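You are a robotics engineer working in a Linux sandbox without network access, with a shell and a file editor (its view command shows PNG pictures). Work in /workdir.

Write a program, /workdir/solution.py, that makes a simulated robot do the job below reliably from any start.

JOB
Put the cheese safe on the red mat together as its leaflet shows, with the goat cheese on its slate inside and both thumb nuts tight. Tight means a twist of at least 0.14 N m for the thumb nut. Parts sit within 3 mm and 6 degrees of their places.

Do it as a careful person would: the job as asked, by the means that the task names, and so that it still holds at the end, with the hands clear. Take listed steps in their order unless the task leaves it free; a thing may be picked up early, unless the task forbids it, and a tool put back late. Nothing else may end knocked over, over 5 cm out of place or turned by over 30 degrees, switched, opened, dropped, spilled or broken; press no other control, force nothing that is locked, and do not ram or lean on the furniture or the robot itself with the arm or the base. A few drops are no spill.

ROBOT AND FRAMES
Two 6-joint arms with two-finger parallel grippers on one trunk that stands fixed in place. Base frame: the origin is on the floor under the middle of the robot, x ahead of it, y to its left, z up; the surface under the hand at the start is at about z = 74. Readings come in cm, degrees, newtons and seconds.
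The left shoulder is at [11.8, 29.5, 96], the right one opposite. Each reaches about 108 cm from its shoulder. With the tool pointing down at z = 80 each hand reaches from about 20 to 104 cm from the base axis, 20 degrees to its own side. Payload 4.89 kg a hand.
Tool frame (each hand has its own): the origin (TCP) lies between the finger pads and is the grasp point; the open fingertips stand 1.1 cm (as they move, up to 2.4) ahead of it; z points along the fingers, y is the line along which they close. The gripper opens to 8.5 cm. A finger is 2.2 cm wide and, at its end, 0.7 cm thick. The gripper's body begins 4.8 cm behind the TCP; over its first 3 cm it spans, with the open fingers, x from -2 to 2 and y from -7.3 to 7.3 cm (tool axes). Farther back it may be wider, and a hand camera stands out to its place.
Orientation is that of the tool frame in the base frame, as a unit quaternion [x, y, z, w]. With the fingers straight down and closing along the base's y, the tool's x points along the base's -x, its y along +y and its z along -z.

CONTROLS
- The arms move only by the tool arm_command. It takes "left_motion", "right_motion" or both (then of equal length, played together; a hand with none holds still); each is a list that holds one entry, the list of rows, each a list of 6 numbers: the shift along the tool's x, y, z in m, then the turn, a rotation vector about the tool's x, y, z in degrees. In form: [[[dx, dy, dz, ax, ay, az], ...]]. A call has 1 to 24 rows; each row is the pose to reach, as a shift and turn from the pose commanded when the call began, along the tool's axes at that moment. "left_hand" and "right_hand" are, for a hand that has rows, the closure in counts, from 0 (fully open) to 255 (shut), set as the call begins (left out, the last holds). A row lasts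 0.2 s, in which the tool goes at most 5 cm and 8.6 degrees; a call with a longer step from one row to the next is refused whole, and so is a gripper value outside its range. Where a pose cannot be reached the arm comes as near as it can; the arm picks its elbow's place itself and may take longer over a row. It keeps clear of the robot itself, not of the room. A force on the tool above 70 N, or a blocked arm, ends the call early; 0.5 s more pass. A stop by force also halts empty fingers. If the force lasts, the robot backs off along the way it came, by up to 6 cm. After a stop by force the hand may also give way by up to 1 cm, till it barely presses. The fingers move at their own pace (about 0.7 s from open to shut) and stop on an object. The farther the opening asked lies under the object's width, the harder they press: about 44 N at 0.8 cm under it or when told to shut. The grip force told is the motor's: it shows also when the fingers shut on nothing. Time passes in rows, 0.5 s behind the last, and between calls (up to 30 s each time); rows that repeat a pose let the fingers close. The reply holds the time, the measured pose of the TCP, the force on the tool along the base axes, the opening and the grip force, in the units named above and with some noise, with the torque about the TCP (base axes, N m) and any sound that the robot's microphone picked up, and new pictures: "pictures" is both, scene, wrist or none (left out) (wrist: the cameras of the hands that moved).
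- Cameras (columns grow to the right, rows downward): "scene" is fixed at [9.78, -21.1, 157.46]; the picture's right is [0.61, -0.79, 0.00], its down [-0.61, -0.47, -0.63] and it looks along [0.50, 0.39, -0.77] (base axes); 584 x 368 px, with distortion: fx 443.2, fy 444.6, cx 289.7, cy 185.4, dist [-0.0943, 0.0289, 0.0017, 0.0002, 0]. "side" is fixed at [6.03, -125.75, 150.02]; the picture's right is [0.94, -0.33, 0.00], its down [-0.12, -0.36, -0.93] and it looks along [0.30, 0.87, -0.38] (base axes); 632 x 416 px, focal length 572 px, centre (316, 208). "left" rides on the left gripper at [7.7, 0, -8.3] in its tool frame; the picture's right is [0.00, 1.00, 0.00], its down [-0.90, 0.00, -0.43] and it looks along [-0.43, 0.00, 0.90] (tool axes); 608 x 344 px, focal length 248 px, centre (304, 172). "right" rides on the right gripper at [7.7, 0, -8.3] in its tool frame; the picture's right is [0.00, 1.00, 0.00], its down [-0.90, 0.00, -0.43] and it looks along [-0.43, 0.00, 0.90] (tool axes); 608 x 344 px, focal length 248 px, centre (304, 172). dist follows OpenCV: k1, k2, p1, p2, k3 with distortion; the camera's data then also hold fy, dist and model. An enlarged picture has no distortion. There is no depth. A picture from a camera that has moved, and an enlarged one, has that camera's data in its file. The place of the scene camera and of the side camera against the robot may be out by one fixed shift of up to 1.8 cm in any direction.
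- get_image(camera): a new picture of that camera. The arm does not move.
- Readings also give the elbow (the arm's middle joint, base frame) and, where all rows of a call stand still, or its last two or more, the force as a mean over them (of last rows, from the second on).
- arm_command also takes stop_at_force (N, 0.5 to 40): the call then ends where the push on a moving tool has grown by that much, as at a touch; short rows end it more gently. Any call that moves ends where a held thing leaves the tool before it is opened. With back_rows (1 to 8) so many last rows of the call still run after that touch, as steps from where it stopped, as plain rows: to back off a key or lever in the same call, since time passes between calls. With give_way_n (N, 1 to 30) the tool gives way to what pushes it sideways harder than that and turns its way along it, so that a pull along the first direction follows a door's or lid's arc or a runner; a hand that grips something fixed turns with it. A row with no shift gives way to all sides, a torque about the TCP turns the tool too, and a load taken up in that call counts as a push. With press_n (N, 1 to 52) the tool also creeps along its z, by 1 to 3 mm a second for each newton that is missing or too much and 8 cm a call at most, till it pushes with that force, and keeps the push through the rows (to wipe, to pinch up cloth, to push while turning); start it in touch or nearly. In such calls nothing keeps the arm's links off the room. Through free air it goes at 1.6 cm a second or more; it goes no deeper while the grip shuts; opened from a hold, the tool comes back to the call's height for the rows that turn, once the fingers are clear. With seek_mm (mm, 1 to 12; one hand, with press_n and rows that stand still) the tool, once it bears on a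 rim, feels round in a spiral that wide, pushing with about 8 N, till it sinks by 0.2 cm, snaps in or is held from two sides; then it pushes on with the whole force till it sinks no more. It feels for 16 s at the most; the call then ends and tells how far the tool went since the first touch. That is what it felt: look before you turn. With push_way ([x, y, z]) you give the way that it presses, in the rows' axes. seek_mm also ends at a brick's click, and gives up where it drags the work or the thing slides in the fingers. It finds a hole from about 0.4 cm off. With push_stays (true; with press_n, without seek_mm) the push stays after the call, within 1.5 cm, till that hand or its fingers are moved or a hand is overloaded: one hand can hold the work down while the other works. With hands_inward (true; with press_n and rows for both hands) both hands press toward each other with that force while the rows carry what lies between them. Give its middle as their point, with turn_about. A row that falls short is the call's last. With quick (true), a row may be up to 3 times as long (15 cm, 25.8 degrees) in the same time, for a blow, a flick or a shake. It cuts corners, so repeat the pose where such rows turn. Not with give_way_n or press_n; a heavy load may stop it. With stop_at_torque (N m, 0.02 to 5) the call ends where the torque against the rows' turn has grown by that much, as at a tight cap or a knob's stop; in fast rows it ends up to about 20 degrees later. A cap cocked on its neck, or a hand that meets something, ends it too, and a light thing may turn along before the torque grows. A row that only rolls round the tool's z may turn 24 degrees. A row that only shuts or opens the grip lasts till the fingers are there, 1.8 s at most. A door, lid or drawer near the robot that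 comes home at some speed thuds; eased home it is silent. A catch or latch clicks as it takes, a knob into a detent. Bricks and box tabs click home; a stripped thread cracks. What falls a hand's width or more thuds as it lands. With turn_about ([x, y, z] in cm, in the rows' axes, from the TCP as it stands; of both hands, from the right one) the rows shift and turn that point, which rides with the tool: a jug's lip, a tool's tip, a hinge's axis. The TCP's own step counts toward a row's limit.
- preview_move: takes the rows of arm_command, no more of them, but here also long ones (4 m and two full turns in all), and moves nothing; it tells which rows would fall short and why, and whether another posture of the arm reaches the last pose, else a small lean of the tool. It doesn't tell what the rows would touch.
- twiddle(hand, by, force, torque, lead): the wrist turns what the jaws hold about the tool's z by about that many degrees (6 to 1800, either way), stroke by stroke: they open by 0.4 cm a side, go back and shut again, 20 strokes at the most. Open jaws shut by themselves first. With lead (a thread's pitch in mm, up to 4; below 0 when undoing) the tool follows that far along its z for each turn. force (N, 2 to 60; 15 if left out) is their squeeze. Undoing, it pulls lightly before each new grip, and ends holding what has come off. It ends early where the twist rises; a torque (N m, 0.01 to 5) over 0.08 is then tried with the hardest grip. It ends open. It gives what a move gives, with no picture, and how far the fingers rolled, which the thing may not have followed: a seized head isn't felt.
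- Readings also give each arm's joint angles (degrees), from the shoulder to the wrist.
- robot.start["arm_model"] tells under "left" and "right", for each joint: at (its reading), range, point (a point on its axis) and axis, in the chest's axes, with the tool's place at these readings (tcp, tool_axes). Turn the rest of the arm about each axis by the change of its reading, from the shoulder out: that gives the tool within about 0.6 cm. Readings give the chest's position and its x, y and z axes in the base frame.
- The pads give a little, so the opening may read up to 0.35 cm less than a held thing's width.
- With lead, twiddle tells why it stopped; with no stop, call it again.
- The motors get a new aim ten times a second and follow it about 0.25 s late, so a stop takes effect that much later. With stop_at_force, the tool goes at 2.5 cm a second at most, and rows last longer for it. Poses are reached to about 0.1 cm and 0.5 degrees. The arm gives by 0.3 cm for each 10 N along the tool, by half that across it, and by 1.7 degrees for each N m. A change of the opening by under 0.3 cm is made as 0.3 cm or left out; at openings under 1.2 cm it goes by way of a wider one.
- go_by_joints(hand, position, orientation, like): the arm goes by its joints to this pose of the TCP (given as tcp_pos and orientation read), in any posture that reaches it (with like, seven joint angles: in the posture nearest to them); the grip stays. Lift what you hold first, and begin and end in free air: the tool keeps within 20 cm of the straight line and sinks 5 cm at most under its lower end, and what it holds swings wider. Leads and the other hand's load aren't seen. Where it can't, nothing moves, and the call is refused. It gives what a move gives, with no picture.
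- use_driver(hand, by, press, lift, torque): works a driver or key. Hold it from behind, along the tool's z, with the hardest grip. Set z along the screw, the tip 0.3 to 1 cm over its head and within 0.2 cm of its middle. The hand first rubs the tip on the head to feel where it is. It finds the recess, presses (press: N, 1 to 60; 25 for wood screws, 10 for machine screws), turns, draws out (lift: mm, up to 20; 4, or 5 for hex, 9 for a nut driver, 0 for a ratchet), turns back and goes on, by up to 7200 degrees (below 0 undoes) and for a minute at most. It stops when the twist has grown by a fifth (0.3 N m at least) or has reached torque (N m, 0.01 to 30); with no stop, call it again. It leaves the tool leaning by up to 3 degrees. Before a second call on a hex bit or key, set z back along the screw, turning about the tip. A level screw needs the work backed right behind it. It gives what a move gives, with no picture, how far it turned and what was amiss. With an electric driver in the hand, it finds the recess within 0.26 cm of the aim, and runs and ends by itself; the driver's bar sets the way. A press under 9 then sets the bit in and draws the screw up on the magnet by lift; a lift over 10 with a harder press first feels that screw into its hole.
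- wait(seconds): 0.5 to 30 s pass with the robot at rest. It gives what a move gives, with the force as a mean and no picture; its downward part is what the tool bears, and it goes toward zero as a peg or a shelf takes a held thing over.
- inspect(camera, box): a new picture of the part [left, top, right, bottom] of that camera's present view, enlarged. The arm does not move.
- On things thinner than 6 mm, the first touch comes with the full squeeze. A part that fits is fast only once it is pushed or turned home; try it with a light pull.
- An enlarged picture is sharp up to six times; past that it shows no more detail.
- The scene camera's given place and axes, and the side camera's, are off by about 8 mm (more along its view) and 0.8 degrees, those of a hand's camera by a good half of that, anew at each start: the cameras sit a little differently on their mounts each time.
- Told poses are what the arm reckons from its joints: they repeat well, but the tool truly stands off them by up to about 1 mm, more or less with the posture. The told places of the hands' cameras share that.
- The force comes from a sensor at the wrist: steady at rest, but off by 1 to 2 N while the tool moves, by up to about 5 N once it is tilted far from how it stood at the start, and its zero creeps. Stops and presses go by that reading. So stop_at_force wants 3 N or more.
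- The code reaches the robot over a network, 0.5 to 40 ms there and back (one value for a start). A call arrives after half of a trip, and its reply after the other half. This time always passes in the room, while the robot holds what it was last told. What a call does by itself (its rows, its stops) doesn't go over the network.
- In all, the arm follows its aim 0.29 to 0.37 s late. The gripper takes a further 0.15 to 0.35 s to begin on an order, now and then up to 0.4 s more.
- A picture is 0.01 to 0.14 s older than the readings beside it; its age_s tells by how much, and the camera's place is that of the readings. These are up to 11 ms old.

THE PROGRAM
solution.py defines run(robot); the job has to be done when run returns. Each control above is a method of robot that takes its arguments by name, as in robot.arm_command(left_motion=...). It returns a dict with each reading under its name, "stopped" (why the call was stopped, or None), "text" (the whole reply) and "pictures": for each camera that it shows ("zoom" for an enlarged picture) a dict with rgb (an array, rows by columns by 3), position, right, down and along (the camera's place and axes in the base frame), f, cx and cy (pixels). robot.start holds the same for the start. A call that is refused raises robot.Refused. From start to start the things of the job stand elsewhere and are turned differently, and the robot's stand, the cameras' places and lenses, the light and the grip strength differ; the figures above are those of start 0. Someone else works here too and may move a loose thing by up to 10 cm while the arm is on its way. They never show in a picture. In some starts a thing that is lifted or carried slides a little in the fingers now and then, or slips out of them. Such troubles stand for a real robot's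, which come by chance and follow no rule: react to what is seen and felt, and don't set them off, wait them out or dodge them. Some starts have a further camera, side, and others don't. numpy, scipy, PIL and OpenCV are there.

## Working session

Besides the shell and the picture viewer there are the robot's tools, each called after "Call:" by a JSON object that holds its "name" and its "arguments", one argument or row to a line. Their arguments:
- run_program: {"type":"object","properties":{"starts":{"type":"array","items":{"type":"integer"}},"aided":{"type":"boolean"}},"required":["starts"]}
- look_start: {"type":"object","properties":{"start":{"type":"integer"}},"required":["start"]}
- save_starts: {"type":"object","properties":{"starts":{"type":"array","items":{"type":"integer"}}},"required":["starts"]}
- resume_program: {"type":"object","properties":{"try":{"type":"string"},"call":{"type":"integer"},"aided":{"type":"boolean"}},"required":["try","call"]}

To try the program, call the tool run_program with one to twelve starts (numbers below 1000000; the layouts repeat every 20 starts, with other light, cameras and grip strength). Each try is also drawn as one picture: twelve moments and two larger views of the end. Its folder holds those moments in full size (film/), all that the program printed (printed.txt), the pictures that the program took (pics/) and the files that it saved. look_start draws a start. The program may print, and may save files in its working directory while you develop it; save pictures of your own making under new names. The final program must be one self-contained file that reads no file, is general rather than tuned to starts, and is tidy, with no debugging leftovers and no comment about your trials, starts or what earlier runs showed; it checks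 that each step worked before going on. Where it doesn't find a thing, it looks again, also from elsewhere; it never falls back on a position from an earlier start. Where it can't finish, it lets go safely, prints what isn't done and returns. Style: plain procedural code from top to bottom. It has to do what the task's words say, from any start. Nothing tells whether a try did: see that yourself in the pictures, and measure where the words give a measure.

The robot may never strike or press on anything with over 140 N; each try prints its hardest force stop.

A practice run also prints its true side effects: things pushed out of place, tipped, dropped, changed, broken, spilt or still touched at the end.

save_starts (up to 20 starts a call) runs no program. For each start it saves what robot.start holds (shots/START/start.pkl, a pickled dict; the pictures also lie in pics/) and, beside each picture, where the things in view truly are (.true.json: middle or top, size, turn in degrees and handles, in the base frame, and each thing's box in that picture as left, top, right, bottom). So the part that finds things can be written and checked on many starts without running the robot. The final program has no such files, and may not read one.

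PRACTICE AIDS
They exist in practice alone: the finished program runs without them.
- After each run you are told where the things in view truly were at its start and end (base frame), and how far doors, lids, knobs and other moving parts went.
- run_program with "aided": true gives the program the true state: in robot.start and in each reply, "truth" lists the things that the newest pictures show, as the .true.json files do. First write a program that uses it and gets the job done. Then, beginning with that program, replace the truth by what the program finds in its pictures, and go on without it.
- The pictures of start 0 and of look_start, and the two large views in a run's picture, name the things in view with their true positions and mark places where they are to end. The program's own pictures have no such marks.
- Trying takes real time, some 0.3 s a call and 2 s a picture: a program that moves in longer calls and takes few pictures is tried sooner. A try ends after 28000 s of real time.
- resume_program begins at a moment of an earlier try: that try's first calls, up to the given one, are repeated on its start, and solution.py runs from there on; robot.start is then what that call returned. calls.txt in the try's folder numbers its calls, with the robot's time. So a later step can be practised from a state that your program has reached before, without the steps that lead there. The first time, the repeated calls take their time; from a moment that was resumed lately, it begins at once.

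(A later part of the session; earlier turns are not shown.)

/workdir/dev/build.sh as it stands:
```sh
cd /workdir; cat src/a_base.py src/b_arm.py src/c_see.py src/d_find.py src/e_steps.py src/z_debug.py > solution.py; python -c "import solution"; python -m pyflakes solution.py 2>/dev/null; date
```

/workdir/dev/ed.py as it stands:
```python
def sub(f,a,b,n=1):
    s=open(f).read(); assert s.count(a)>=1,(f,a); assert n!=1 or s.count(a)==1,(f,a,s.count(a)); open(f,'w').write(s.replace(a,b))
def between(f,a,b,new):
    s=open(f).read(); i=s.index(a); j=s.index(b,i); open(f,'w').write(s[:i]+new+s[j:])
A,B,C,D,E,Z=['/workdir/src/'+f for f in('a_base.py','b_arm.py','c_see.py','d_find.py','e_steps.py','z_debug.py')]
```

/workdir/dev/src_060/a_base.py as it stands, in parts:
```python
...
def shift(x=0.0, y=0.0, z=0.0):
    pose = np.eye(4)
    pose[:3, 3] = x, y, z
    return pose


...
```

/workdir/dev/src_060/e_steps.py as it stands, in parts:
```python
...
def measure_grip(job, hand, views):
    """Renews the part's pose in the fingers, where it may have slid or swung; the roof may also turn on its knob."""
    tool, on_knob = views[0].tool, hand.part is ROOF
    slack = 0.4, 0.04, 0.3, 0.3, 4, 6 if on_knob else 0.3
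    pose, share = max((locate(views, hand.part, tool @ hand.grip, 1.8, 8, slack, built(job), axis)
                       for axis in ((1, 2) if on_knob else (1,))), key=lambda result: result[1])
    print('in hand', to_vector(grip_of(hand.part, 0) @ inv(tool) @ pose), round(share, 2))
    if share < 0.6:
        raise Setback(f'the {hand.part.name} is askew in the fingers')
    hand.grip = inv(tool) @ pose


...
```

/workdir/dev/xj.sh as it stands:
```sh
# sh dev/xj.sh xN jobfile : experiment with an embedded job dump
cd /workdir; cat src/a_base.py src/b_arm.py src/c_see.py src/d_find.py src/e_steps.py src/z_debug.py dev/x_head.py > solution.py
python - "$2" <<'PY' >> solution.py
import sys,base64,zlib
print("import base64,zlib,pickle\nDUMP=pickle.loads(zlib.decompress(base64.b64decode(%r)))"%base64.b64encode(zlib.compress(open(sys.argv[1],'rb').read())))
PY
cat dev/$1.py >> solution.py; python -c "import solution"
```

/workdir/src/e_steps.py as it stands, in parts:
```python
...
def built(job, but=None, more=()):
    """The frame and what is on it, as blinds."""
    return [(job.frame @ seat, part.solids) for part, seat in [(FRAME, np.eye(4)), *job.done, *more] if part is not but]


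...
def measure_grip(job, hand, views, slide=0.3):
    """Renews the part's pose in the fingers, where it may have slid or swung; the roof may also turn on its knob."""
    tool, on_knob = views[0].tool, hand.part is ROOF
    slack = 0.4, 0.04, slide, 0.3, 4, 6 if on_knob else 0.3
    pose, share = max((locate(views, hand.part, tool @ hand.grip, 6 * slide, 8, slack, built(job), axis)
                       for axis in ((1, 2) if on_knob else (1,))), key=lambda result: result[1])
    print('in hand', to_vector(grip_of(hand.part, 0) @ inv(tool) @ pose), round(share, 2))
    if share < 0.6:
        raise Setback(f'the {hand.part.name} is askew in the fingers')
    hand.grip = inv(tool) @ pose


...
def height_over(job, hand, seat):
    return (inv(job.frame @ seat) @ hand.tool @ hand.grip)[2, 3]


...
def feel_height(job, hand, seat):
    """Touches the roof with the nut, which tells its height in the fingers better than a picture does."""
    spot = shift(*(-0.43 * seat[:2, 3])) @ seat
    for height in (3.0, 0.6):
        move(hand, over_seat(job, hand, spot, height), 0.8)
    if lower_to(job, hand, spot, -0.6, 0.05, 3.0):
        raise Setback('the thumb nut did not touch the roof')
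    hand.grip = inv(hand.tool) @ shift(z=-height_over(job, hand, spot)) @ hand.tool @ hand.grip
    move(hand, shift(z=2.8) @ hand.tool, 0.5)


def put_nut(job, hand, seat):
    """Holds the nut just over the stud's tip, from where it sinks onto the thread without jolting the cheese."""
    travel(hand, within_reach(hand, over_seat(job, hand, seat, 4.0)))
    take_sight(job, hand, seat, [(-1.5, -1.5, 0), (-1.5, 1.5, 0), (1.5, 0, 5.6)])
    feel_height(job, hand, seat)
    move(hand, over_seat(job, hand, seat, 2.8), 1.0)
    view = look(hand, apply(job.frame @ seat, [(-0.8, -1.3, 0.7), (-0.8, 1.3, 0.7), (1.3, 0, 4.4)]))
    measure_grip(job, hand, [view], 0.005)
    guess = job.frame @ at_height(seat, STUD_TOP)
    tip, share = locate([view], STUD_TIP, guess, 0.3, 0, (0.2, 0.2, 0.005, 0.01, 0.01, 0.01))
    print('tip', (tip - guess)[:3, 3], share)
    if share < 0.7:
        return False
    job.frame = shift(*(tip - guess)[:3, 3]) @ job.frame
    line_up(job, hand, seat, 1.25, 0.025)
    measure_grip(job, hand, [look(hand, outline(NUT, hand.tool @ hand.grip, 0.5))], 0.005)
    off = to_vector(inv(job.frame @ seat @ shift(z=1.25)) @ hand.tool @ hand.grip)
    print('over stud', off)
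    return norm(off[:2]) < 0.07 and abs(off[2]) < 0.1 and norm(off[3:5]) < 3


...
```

Call:
{"name": "resume_program", "arguments": {
  "try": "060_start67",
  "call": 428,
  "aided": true
}}

```text
start 67: the program ran to its end; ended at 2198 s after 511 calls; force stops 0; side effects: cs nut1 is still touched; picture: runs/064_start67/film.png
truly, at the start (base frame, cm): cheese safe frame middle [59.4, -1.7, 79.7], turned 164.0 degrees; cheese slate middle [64.8, -20.0, 74.6], turned 76.0 degrees; goat cheese box middle [72.2, -9.8, 75.4], turned -44.0 degrees; gauze panel middle [48.5, 16.4, 78.7], turned -75.0 degrees; gauze panel middle [52.5, 17.5, 78.7], turned -75.0 degrees; gauze panel middle [56.6, 18.6, 78.7], turned -75.0 degrees; gauze panel middle [60.6, 19.8, 78.7], turned -75.0 degrees; cheese safe roof middle [43.7, -20.7, 75.6], turned 23.0 degrees; thumb nut middle [47.8, 3.7, 74.8], turned 90.0 degrees; thumb nut middle [39.6, 22.8, 74.8], turned -21.0 degrees; small valve middle [57.0, 35.0, 77.7], turned -40.0 degrees; transformer cover middle [68.0, 33.5, 76.3], turned -90.0 degrees; small valve middle [51.0, 35.0, 77.7], turned -125.0 degrees; control knob middle [57.5, 28.7, 74.9], turned -130.0 degrees; control knob middle [51.0, 28.7, 74.9], turned -30.0 degrees; short valve holder middle [54.0, 35.0, 74.8], turned -90.0 degrees
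truly, at the end (base frame, cm): cheese safe frame middle [59.6, -2.1, 79.7], turned 176.0 degrees; cheese slate middle [59.6, -2.1, 75.4], turned 86.0 degrees; goat cheese box middle [59.6, -2.1, 77.5], turned -78.0 degrees; gauze panel middle [54.4, -1.7, 79.4], turned -94.0 degrees; gauze panel middle [59.9, 3.2, 79.4], turned -4.0 degrees; gauze panel middle [59.2, -7.3, 79.4], turned -4.0 degrees; gauze panel middle [64.8, -2.5, 79.4], turned -94.0 degrees; cheese safe roof middle [59.6, -2.1, 85.4], turned -4.0 degrees; thumb nut middle [53.8, -7.1, 85.5], turned 65.0 degrees; thumb nut middle [57.9, -1.2, 100.3], turned -156.0 degrees; panel holder middle [54.6, 18.1, 74.8], turned -75.0 degrees; leaflet middle [87.6, -2.3, 87.3], turned -91.0 degrees; grinding cone middle [52.0, -40.0, 74.9], turned -90.0 degrees; grinder spindle middle [57.0, -50.0, 80.7], turned -90.0 degrees; grinding ring middle [52.0, -60.0, 74.9], turned -90.0 degrees; grinder spring middle [54.0, -33.5, 75.0], turned -90.0 degrees
0 retries 0 [-0.05 -0.01  1.26] true h 1.25 jolt [-0.  0.  0.] cheese [0. 0.] nut z 0.65 tilt 0.0
1 retries 0 [0.05 0.01 1.18] true h 1.05 jolt [-0.01  0.    0.09] cheese [0.1 0. ] nut z 0.65 tilt 0.0
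2 retries 0 [0.01 0.   1.34] true h 1.35 jolt [-0.01  0.01  0.01] cheese [0. 0.] nut z 0.65 tilt 0.0
3 retries 0 [0.01 0.   1.3 ] true h 1.25 jolt [ 0.    0.   -0.01] cheese [0. 0.] nut z 0.65 tilt 0.0
4 retries 0 [0.   0.06 1.32] true h 1.25 jolt [-0.01  0.    0.06] cheese [0. 0.] nut z 0.65 tilt 0.0
5 retries 0 [-0.04  0.05  1.3 ] true h 1.35 jolt [ 0.   -0.   -0.03] cheese [0.1 0. ] nut z 0.65 tilt 0.0
6 retries 1 [-0.03  0.02  1.28] true h 1.25 jolt [-0.01  0.01  0.03] cheese [0. 0.] nut z 0.65 tilt 0.0
7 retries 0 [0.03 0.04 1.32] true h 1.35 jolt [-0.02 -0.   -0.  ] cheese [0. 0.] nut z 0.65 tilt 0.0
8 retries 0 [-0.03 -0.    1.26] true h 1.15 jolt [0.04 0.01 0.1 ] cheese [0.1 0. ] nut z 0.65 tilt 0.0
9 retries 0 [-0.02 -0.02  1.32] true h 1.35 jolt [-0.01  0.   -0.01] cheese [0. 0.] nut z 0.65 tilt 0.0
10 retries 0 [0.02 0.   1.27] true h 1.35 jolt [-0.01  0.    0.03] cheese [0. 0.] nut z 0.65 tilt 0.0
11 retries 0 [ 0.02 -0.01  1.24] true h 1.25 jolt [-0.    0.   -0.08] cheese [0. 0.] nut z 0.65 tilt 0.0
```

```bash
cd /workdir; d=$(ls -d runs/*|tail -1); grep "in hand\|lowered\|^tip\|over stud" $d/log.txt | head -36
```

```text
in hand [ 0.03  0.01 -0.02 -0.03 -0.82 -0.  ] 0.96
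lowered False [-0.05 -0.04  0.11 -0.35 -0.17 -0.34]
in hand [ 0.04  0.01 -0.03 -0.05 -1.28 -0.  ] 0.93
tip [-0.05 -0.06  0.  ] 1.0
in hand [ 0.01  0.01 -0.03 -0.09 -0.29 -0.  ] 0.94
over stud [-0.05 -0.01 -0.01 -0.2   0.85 -0.2 ]
in hand [-0.04  0.01 -0.15  0.   -1.07  0.  ] 0.99
lowered False [-0.02  0.    0.12 -0.15  0.06 -0.06]
in hand [-0.03  0.02 -0.17  0.02 -1.06  0.  ] 1.0
tip [-0.04 -0.07  0.  ] 1.0
in hand [-0.03  0.02 -0.17  0.06 -1.11  0.  ] 0.96
over stud [ 0.05  0.01 -0.09  0.2  -0.12 -0.15]
in hand [-0.04  0.01 -0.11 -0.06 -0.74 -0.  ] 0.95
lowered False [ 0.02  0.03  0.15  0.01 -0.27  0.08]
in hand [ 0.08  0.01 -0.26 -0.07 -1.59  0.  ] 0.9
tip [-0.09 -0.05  0.  ] 1.0
in hand [ 0.08  0.01 -0.26 -0.09 -1.59  0.  ] 0.87
over stud [ 0.01  0.    0.07 -0.15  0.27 -0.05]
in hand [ 0.02  0.02 -0.17  0.02 -0.36  0.  ] 0.97
lowered False [ 0.01 -0.01  0.11  0.18  0.23  0.15]
in hand [ 0.05  0.02 -0.17  0.05 -1.05 -0.  ] 0.89
tip [-0.05 -0.06  0.  ] 1.0
in hand [ 0.04  0.02 -0.17  0.07 -0.77  0.  ] 0.9
over stud [ 0.01  0.    0.03  0.24  0.33 -0.01]
in hand [-0.11  0.02 -0.17  0.02 -0.74  0.  ] 0.95
lowered False [ 0.08  0.02  0.11 -0.28 -0.09 -0.33]
in hand [-0.1   0.01 -0.17  0.03 -0.88  0.  ] 0.96
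tip [-0.07 -0.07  0.  ] 1.0
in hand [-0.09  0.02 -0.17  0.05 -1.04  0.  ] 0.93
over stud [ 0.    0.06  0.05 -0.04  0.33  0.01]
in hand [-0.08  0.02 -0.23  0.04 -0.39  0.  ] 0.98
lowered False [ 0.01 -0.    0.04  0.01 -0.04 -0.18]
in hand [-0.03  0.02 -0.27  0.05 -0.74 -0.  ] 0.93
tip [-0.04 -0.08  0.  ] 1.0
in hand [-0.02  0.01 -0.27  0.06 -1.09 -0.  ] 0.92
over stud [-0.04  0.05  0.03 -0.18 -0.1   0.01]
```

```bash
cd /workdir; python - <<'E'
exec(open('dev/ed.py').read())
sub(E,'tool @ hand.grip, 1.8, 8, slack, built(job), axis)','tool @ hand.grip, 6 * slide, 8, slack, built(job), axis)')
sub(E,'seat, 1.27, 0.025)','seat, 1.25, 0.025)')
sub(E,'shift(z=1.27)','shift(z=1.25)')
E
sh dev/xj.sh x20 runs/060_start62/$(ls runs/060_start62 | grep job_7|head -1); ls runs/060_start62/job_7*; grep -n "grip thumb" runs/060_start62/log.txt; awk '$2>622 && $2<627' runs/060_start62/calls.txt
```

```text
runs/060_start62/job_7_623.5.pkl
101:grip thumb nut left [42.75 14.75 74.    0.  ] roll 0 clear 3.0 lean 0
119:grip thumb nut left [ 66.72   0.6   85.05 -88.96] roll 5 clear 0.7 lean 0
131:grip thumb nut left [47.5  3.  74.   0. ] roll 70 clear 1.21 lean 0
149:grip thumb nut left [ 56.91  12.3   85.05 -95.71] roll 2 clear 0.7 lean 0
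337 623.5 s arm_command
338 623.5 s inspect
339 624.9 s arm_command
```

Call:
{"name": "resume_program", "arguments": {
  "try": "060_start62",
  "call": 338,
  "aided": true
}}

```text
start 62: the program ran to its end; ended at 832 s after 115 calls; force stops 0; side effects: none; picture: runs/065_start62/film.png
truly, at the start (base frame, cm): cheese safe frame middle [61.2, 6.0, 79.7], turned -88.0 degrees; cheese slate middle [67.3, -25.2, 74.6], turned -178.0 degrees; goat cheese box middle [72.2, 3.3, 75.4], turned 76.0 degrees; gauze panel middle [55.0, 21.8, 78.7], turned -77.0 degrees; gauze panel middle [59.0, 22.8, 78.7], turned -77.0 degrees; gauze panel middle [63.1, 23.7, 78.7], turned -77.0 degrees; gauze panel middle [67.2, 24.7, 78.7], turned -77.0 degrees; cheese safe roof middle [55.0, -15.4, 75.6], turned -171.0 degrees; thumb nut middle [47.5, 3.1, 74.8], turned -98.0 degrees; thumb nut middle [42.7, 14.8, 74.8], turned -163.0 degrees; transformer cover middle [68.0, 38.5, 76.3], turned -90.0 degrees; small valve middle [57.0, 40.0, 77.7], turned -40.0 degrees; valve amplifier middle [57.5, 55.0, 78.3], turned -90.0 degrees; small valve middle [51.0, 40.0, 77.7], turned -125.0 degrees; short valve holder middle [54.0, 40.0, 74.8], turned -90.0 degrees; control knob middle [57.5, 33.7, 74.9], turned -130.0 degrees
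truly, at the end (base frame, cm): cheese safe frame middle [62.0, -5.6, 79.7], turned 10.0 degrees; cheese slate middle [62.1, -5.6, 75.4], turned 10.0 degrees; goat cheese box middle [62.1, -5.6, 77.5], turned -164.0 degrees; gauze panel middle [61.2, -0.4, 79.4], turned 10.0 degrees; gauze panel middle [56.9, -6.5, 79.4], turned 100.0 degrees; gauze panel middle [67.2, -4.7, 79.4], turned 99.0 degrees; gauze panel middle [62.9, -10.8, 79.4], turned 9.0 degrees; cheese safe roof middle [62.0, -5.6, 85.4], turned -81.0 degrees; thumb nut middle [47.5, 3.1, 74.8], turned -98.0 degrees; thumb nut middle [68.4, -10.1, 85.5], turned 20.0 degrees; grinder body middle [64.0, -33.5, 78.3], turned -90.0 degrees; leaflet middle [87.6, 9.4, 87.3], turned -90.0 degrees; grinder spring middle [54.0, -28.5, 75.0], turned -90.0 degrees; grinding cone middle [52.0, -35.0, 74.9], turned -90.0 degrees; grinding ring middle [52.0, -55.0, 74.9], turned -90.0 degrees; grinder spindle middle [57.0, -45.0, 80.7], turned -90.0 degrees
0 retries 0 [-0.03 -0.03  1.26] true h 1.25 jolt [ 0.06 -0.01 -0.08] cheese [ 0.  -0.1] nut z 0.65 tilt 0.0
1 retries 5 [ 0.06 -0.04  2.85] true h 2.85 jolt [ 0.   -0.    0.05] cheese [0.1 0. ] nut z 0.05 tilt 0.0
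```

```bash
cd /workdir; d=$(ls -d runs/*|tail -1); grep "in hand\|lowered\|over stud" $d/log.txt | head -15; for s in 63 65 66; do echo == $s; grep -n "Setback\|^hold\|^NUT\|^ROUND\|^grip thumb\|  nut" runs/060_start$s/log.txt | cut -c1-170; done
```

```text
in hand [ 0.01 -0.01  0.01 -0.07 -0.64 -0.  ] 0.93
lowered False [ 0.02 -0.    0.13 -0.07  0.04 -0.32]
in hand [ 0.14 -0.   -0.12 -0.1  -1.73  0.  ] 0.88
in hand [ 0.13 -0.   -0.12 -0.12 -1.52  0.  ] 0.82
over stud [-0.03 -0.03  0.01 -0.    0.29 -0.31]
in hand [-0.4   0.   -0.14 -0.01 -0.69 -0.  ] 0.95
lowered False [-0.01 -0.02  0.16  0.16  0.1   0.07]
in hand [-0.31  0.   -0.3  -0.03 -0.11 -0.  ] 0.9
in hand [-0.39  0.   -0.14 -0.03 -0.76 -0.  ] 0.97
lowered False [ 0.01 -0.    0.11 -0.09  0.05  0.04]
in hand [-0.3   0.01 -0.25 -0.02 -1.42  0.  ] 0.92
in hand [-0.39  0.   -0.14 -0.   -0.7   0.  ] 0.95
lowered False [ 0.07  0.03  0.13 -0.06  0.11 -0.01]
in hand [-0.33  0.   -0.27 -0.04 -0.17  0.  ] 0.89
in hand [-0.39 -0.   -0.14 -0.02 -0.95  0.  ] 0.95
== 63
48:Setback: the panel slipped out of the fingers
58:ROUND 1 t=452 [81.25 -7.5  78.5 ] 0
61:ROUND 2 t=477 [70.25 12.   78.5 ] 2
62:hold right 0.52 [68.25 12.51 83.28 -0.31 -0.18 85.79] [ 0.   0.   6.3  0.  -0.   0. ] 0.7 1.5
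63:hold right -2.59 [ 67.85   6.96  81.78  36.96  33.89 -88.74] [ 3.85  0.    5.5   0.   45.    0.  ] 0.7 2.6
75:ROUND 3 t=588 [70.25 12.   78.5 ] 1
76:hold left 0.77 [ 71.1   12.21  83.16   6.65  -7.42 -94.06] [ 0.   0.   6.3  0.  -0.   0. ] 0.7 2.6
77:hold left 0.57 [ 71.94  17.73  80.41 -40.    29.66  77.31] [ 3.85  0.    4.25  0.   45.    0.  ] 0.7 2.6
88:ROUND 4 t=692 [70.25 12.   78.5 ] 0
90:ROUND 5 t=716 [60.25 13.5  78.5 ] 1
91:hold left 0.79 [ 59.76  12.99  83.23  -0.06  -0.12 -94.58] [ 0.   0.   6.3  0.  -0.   0. ] 0.7 2.6
92:hold left 0.58 [ 60.21  18.54  80.45 -33.52  36.25  80.6 ] [ 3.85  0.    4.25  0.   45.    0.  ] 0.7 2.6
106:Setback: the roof is not where it seemed to be
131:grip thumb nut right [44.75 -9.   74.    0.  ] roll 5 clear 3.0 lean 0
149:grip thumb nut right [ 63.85  -8.79  85.05 169.46] roll 1 clear 0.7 lean 0
160:Setback: there is no room for the hand over the thumb nut
174:  nut 0.87 [59.75 -7.78 74.94] 0
175:NUT 6 t=1322 [59.75 -7.75 74.04] (array([59.75, -7.78, 74.94]), array([0.01, 0.  , 1.  ]))
176:hold right 1.87 [ 58.99  -7.83  76.78   0.78 -24.99   3.52] [  0.27   0.02   0.58   0.79 -25.3    3.52] 2.16 3.8
177:  nut 0.86 [43.89 -0.22 74.89] 0
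178:NUT 7 t=1412 [44.  0. 74.] (array([43.89, -0.22, 74.89]), array([0.  , 0.01, 1.  ]))
179:hold left 2.0 [ 43.89  -0.22  76.69  -0.    -0.   -30.23] [  0.     0.     0.31   0.34  -0.   -30.23] 2.16 3.8
180:grip thumb nut right [43.89 -0.22 73.96 -0.  ] roll -4 clear 3.0 lean 0
198:grip thumb nut right [ 76.43  -0.18  85.05 168.91] roll -2 clear 0.66 lean 0
== 65
9:Setback: the slate slipped out of the fingers
24:Setback: the slate slipped out of the fingers
123:Setback: there is no room for the hand over the thumb nut
137:  nut 0.86 [71.09  8.78 74.91] 0
138:NUT 1 t=886 [71.    8.75 73.99] (array([71.09,  8.78, 74.91]), array([ 0.  , -0.01,  1.  ]))
139:hold left 2.0 [ 71.09   8.78  76.71  -0.    -0.   -31.71] [  0.    -0.     0.31  -0.34  -0.33 -31.71] 2.16 3.8
140:grip thumb nut left [71.09  8.78 73.97 -0.  ] roll -33 clear 1.59 lean 0
144:Setback: the thumb nut slipped out of the fingers
158:  nut 0.85 [66.07  1.3  74.87] 1
159:NUT 2 t=1010 [66.    1.25 73.99] (array([66.07,  1.3 , 74.87]), array([ 0.01, -0.01,  1.  ]))
160:hold left 1.87 [ 66.79   1.07  76.7    3.82  24.8  -17.22] [-0.23 -0.12  0.57 -6.49 23.71 26.98] 2.16 3.8
162:Setback: the thumb nut slipped out of the fingers
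176:  nut 0.9 [71.12  8.81 74.88] 0
177:NUT 3 t=1131 [71.    8.75 73.99] (array([71.12,  8.81, 74.88]), array([ 0., -0.,  1.]))
178:hold left 2.0 [ 71.12   8.81  76.68  -0.    -0.   -31.59] [  0.    -0.     0.31   0.06  -0.26 -31.59] 2.16 3.8
179:grip thumb nut left [71.12  8.81 73.94 -0.  ] roll -33 clear 1.55 lean 0
197:grip thumb nut right [ 60.61  -0.77  85.05 -96.41] roll -2 clear 0.73 lean 0
208:  nut 0.13 [72.55  9.66 76.33] 121
209:NUT 4 t=1453 [71.    8.75 73.99] None
210:  nut 0.92 [70.61  0.33 74.61] 179
211:NUT 5 t=1484 [70.5   0.25 73.99] (array([70.61,  0.33, 74.61]), array([-0.01,  0.  , -1.  ]))
212:hold left 0.24 [ 70.39  -1.03  76.48  42.95  36.59 -92.1 ] [ -0.07   0.48   0.64 106.38 -91.05  49.98] 2.16 3.8
213:Setback: the left hand was stopped on its way
227:  nut 0.89 [70.6   0.34 74.61] 179
228:NUT 6 t=1596 [70.5   0.25 73.99] (array([70.6 ,  0.34, 74.61]), array([-0.01,  0.  , -1.  ]))
229:hold left -0.28 [ 70.61   1.72  76.48 -38.92  39.11  83.47] [  0.01  -0.48   0.64 -97.01 -98.1  -46.27] 2.16 3.8
230:  nut 0.79 [36.92 -0.42 75.19] 88
231:NUT 7 t=1686 [37.25 -0.5  74.08] (array([36.92, -0.42, 75.19]), array([-0.  , -1.  ,  0.03]))
232:hold right 1.37 [ 36.92  -1.8   76.64  39.06  39.03 -83.77] [  0.1    0.     0.45   0.05 -38.46   0.14] 2.16 3.8
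233:  nut 0.86 [37.2  -0.45 74.99] 0
234:NUT 8 t=1772 [37.25 -0.5  74.08] (array([37.2 , -0.45, 74.99]), array([-0.01,  0.  ,  1.  ]))
235:hold right 2.0 [37.2  -0.45 76.79  0.   -0.   38.85] [-0.01  0.    0.31  0.33  0.38 38.85] 2.16 3.8
236:grip thumb nut left [37.2  -0.45 73.97 -0.  ] roll -1 clear 3.0 lean 0
254:grip thumb nut left [ 51.14  11.3   85.05 -97.36] roll 3 clear 0.74 lean 0
== 66
8:Setback: the slate is not where it seemed to be
107:grip thumb nut right [68.  -9.5 74.   0. ] roll 33 clear 2.05 lean 0
111:Setback: the thumb nut slipped out of the fingers
125:  nut 0.87 [39.55 -4.62 74.96] 1
126:NUT 1 t=828 [39.5  -4.5  74.02] (array([39.55, -4.62, 74.96]), array([0.01, 0.  , 1.  ]))
127:hold right 1.87 [ 38.89  -4.99  76.8    6.32 -24.46  28.5 ] [  0.24   0.13   0.58   6.32 -25.14  28.52] 2.16 3.8
130:Setback: the thumb nut slipped out of the fingers
144:  nut 0.86 [68.2  -9.57 74.92] 1
145:NUT 2 t=954 [68.25 -9.5  74.02] (array([68.2 , -9.57, 74.92]), array([ 0.01, -0.01,  1.  ]))
146:hold right 1.99 [68.2  -9.57 76.72  0.   -0.   42.85] [ 0.01  0.    0.31 -0.55 -0.9  87.81] 2.16 3.8
147:grip thumb nut right [ 68.2   -9.57  73.96 -44.97] roll 38 clear 1.94 lean 0
165:grip thumb nut right [ 58.31 -10.97  85.05 -80.34] roll 2 clear 0.68 lean 0
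176:  nut 0.03 [67.78 -9.9  75.13] 68
177:NUT 3 t=1264 [68.25 -9.5  74.02] None
178:  nut 0.82 [39.49  4.77 75.12] 56
179:NUT 4 t=1299 [39.5   4.5  73.97] (array([39.49,  4.77, 75.12]), array([0.2 , 0.81, 0.56]))
180:hold left 1.41 [  39.49    4.77   76.92   -0.     -0.   -103.91] [  0.52  -0.07   0.59 -81.47   5.68 152.47] 2.16 3.8
182:Setback: the thumb nut slipped out of the fingers
196:  nut 0.91 [41.66 -0.28 74.63] 179
197:NUT 5 t=1421 [41.5  -0.25 74.02] (array([41.66, -0.28, 74.63]), array([-0.02,  0.01, -1.  ]))
198:hold right 0.27 [ 41.21   1.03  76.48 -47.13  33.62 101.08] [   0.43    0.21    0.64   29.7  -126.24   12.95] 2.16 3.8
199:  nut 0.81 [34.06 13.18 75.05] 89
200:NUT 6 t=1508 [34.25 13.25 73.97] (array([34.06, 13.18, 75.05]), array([0.01, 1.  , 0.01]))
201:hold left 1.42 [ 34.07  14.56  76.51 -38.87  39.14  83.37] [  0.1    0.     0.46   0.01 -39.34   0.02] 2.16 3.8
202:  nut 0.84 [34.21 13.18 74.86] 0
203:NUT 7 t=1585 [34.25 13.25 73.97] (array([34.21, 13.18, 74.86]), array([ 0.01, -0.  ,  1.  ]))
204:hold left 2.0 [ 34.21  13.18  76.66  -0.    -0.   -25.99] [ 0.    0.    0.31  0.21 -0.34 63.96] 2.16 3.8
205:grip thumb nut left [ 34.21  13.18  73.94 -89.95] roll -4 clear 3.0 lean 0
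233:grip thumb nut right [ 45.79  -2.06  85.05 -81.03] roll -2 clear 0.74 lean 0
```

```bash
cd /workdir; grep -n " roof \|^tip\|STOP\|grip thumb" runs/065_start62/log.txt | cut -c1-150 | head -16; sed -n 28,52p runs/065_start62/calls.txt | tr '\n' ';'; echo; grep -h SURVEY runs/060_start66/log.txt runs/060_start63/log.txt | grep -o "SURVEY [0-9]*\|'slate', [^)]*\|'roof', [^)]*" | tr '\n' ' '; sed -n 205,216p runs/060_start65/log.txt | cut -c1-200
```

```text
1:grip thumb nut left [42.75 14.75 74.    0.  ] roll 0 clear 3.0 lean 0
6:  [004 t=660 roof 0.94/0.93 n=111 [ 61.12   5.98  83.83   0.     0.01 -88.77]]
11:tip [-0.05  0.06  0.  ] 1.0
15:  [008 t=677 roof 0.88/0.88 n=68 [ 61.14   5.99  83.83   0.     0.   -88.69]]
16:  [009 t=682 roof 0.79/0.77 n=73 [ 61.19   5.98  83.83   0.01   0.   -88.76]]
17:  [010 t=689 roof 0.92/0.92 n=72 [ 61.11   5.99  83.82  -0.    -0.   -88.73]]
18:grip thumb nut left [66.68  0.66 85.25  1.27] roll -5 clear 0.92 lean 0
21:  [013 t=744 roof 0.14/0.00 n=106 [ 60.17   7.06  83.81  -0.     0.   -80.71]]
22:  [014 t=744 roof 0.92/0.92 n=72 [ 61.97  -5.65  83.81   0.     0.   -80.64]]
25:  [016 t=751 roof 0.97/0.97 n=103 [ 62.01  -5.58  83.83   0.01   0.01 -80.67]]
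30:tip [-0.32  0.    0.  ] 0.5
33:  [020 t=763 roof 0.97/0.97 n=101 [ 61.98  -5.58  83.84   0.01   0.01 -80.64]]
38:tip [-0.49 -0.1  -0.  ] 0.6875
41:  [024 t=776 roof 0.98/0.98 n=98 [ 62.    -5.58  83.84   0.01   0.01 -80.59]]
46:tip [0.35 0.06 0.  ] 0.3125
49:  [028 t=790 roof 0.97/0.97 n=97 [ 62.    -5.57  83.84   0.01   0.01 -80.64]]
28 50.6 s arm_command;29 50.7 s inspect;30 53.6 s arm_command;31 53.6 s inspect;32 55.3 s arm_command;33 59.3 s arm_command;34 63.5 s arm_command;35 66.0 s arm_command;36 66.0 s inspect;37 68.8 s arm_command;38 68.9 s inspect;39 71.7 s arm_command;40 71.8 s inspect;41 74.6 s arm_command;42 74.7 s inspect;43 77.5 s arm_command;44 77.6 s inspect;45 80.5 s arm_command;46 80.5 s inspect;47 83.5 s arm_command;48 83.5 s inspect;49 85.3 s arm_command;50 90.0 s arm_command;51 91.5 s arm_command;52 94.9 s arm_command;
SURVEY 2 'slate', [70.0, -24.2, 74.0, 31.9] 'roof', [53.2, -26.5, 74.0, 63.2] SURVEY 3 'slate', [72.2, -15.8, 74.0, 36.4] 'roof', [53.2, -26.5, 74.0, 63.2] SURVEY 4 SURVEY 5 SURVEY 6 SURVEY 2 'slate', [73.8, -31.8, 74.0, 77.4] 'roof', [56.5, -26.0, 74.0, 47.4] SURVEY 3 'roof', [56.8, -25.8, 74.0, 47.4] SURVEY 4 'roof', [49.2, -20.0, 74.0, 47.4] SURVEY 5   [106 t=1430 roof 0.97/0.97 n=223 [ 55.64   5.27  83.88   0.01  -0.   -97.36]]
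  [107 t=1430 thumb nut 0.93/0.93 n=164 [ 60.25  -0.76  84.72   0.45  -0.33 -97.36]]
sits thumb nut [-0.06 -0.11 -0.02  0.48  0.11  0.  ] 0.93
  nut 0.13 [72.55  9.66 76.33] 121
NUT 4 t=1453 [71.    8.75 73.99] None
  nut 0.92 [70.61  0.33 74.61] 179
NUT 5 t=1484 [70.5   0.25 73.99] (array([70.61,  0.33, 74.61]), array([-0.01,  0.  , -1.  ]))
hold left 0.24 [ 70.39  -1.03  76.48  42.95  36.59 -92.1 ] [ -0.07   0.48   0.64 106.38 -91.05  49.98] 2.16 3.8
Setback: the left hand was stopped on its way
  [108 t=1525 roof 0.97/0.97 n=65 [ 55.84   5.21  83.8   -0.    -0.   -97.36]]
spots [([76.25, -6.5], 0.046), ([26.25, 6.5], 0.042), ([57.25, -40.5], 0.026)]
SURVEY 8 [ 55.84   5.21 -97.36] [('thumb nut', [70.5, 0.2, 74.0, 0.0])] clearing [37.25 -0.5 ]
```

```bash
cd /workdir; python - <<'E'
exec(open('dev/ed.py').read())
sub(E,"    hand.grip = inv(hand.tool) @ shift(z=-height_over(job, hand, spot)) @ hand.tool @ hand.grip\n","    job.frame = shift(z=height_over(job, hand, spot)) @ job.frame\n")
sub(E,"Touches the roof with the nut, which tells its height in the fingers better than a picture does.","Touches the roof with the nut, which tells the height between them better than a picture does.")
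E
sh dev/build.sh; cp -r src dev/src_066
```

```text
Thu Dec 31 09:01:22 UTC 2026
```

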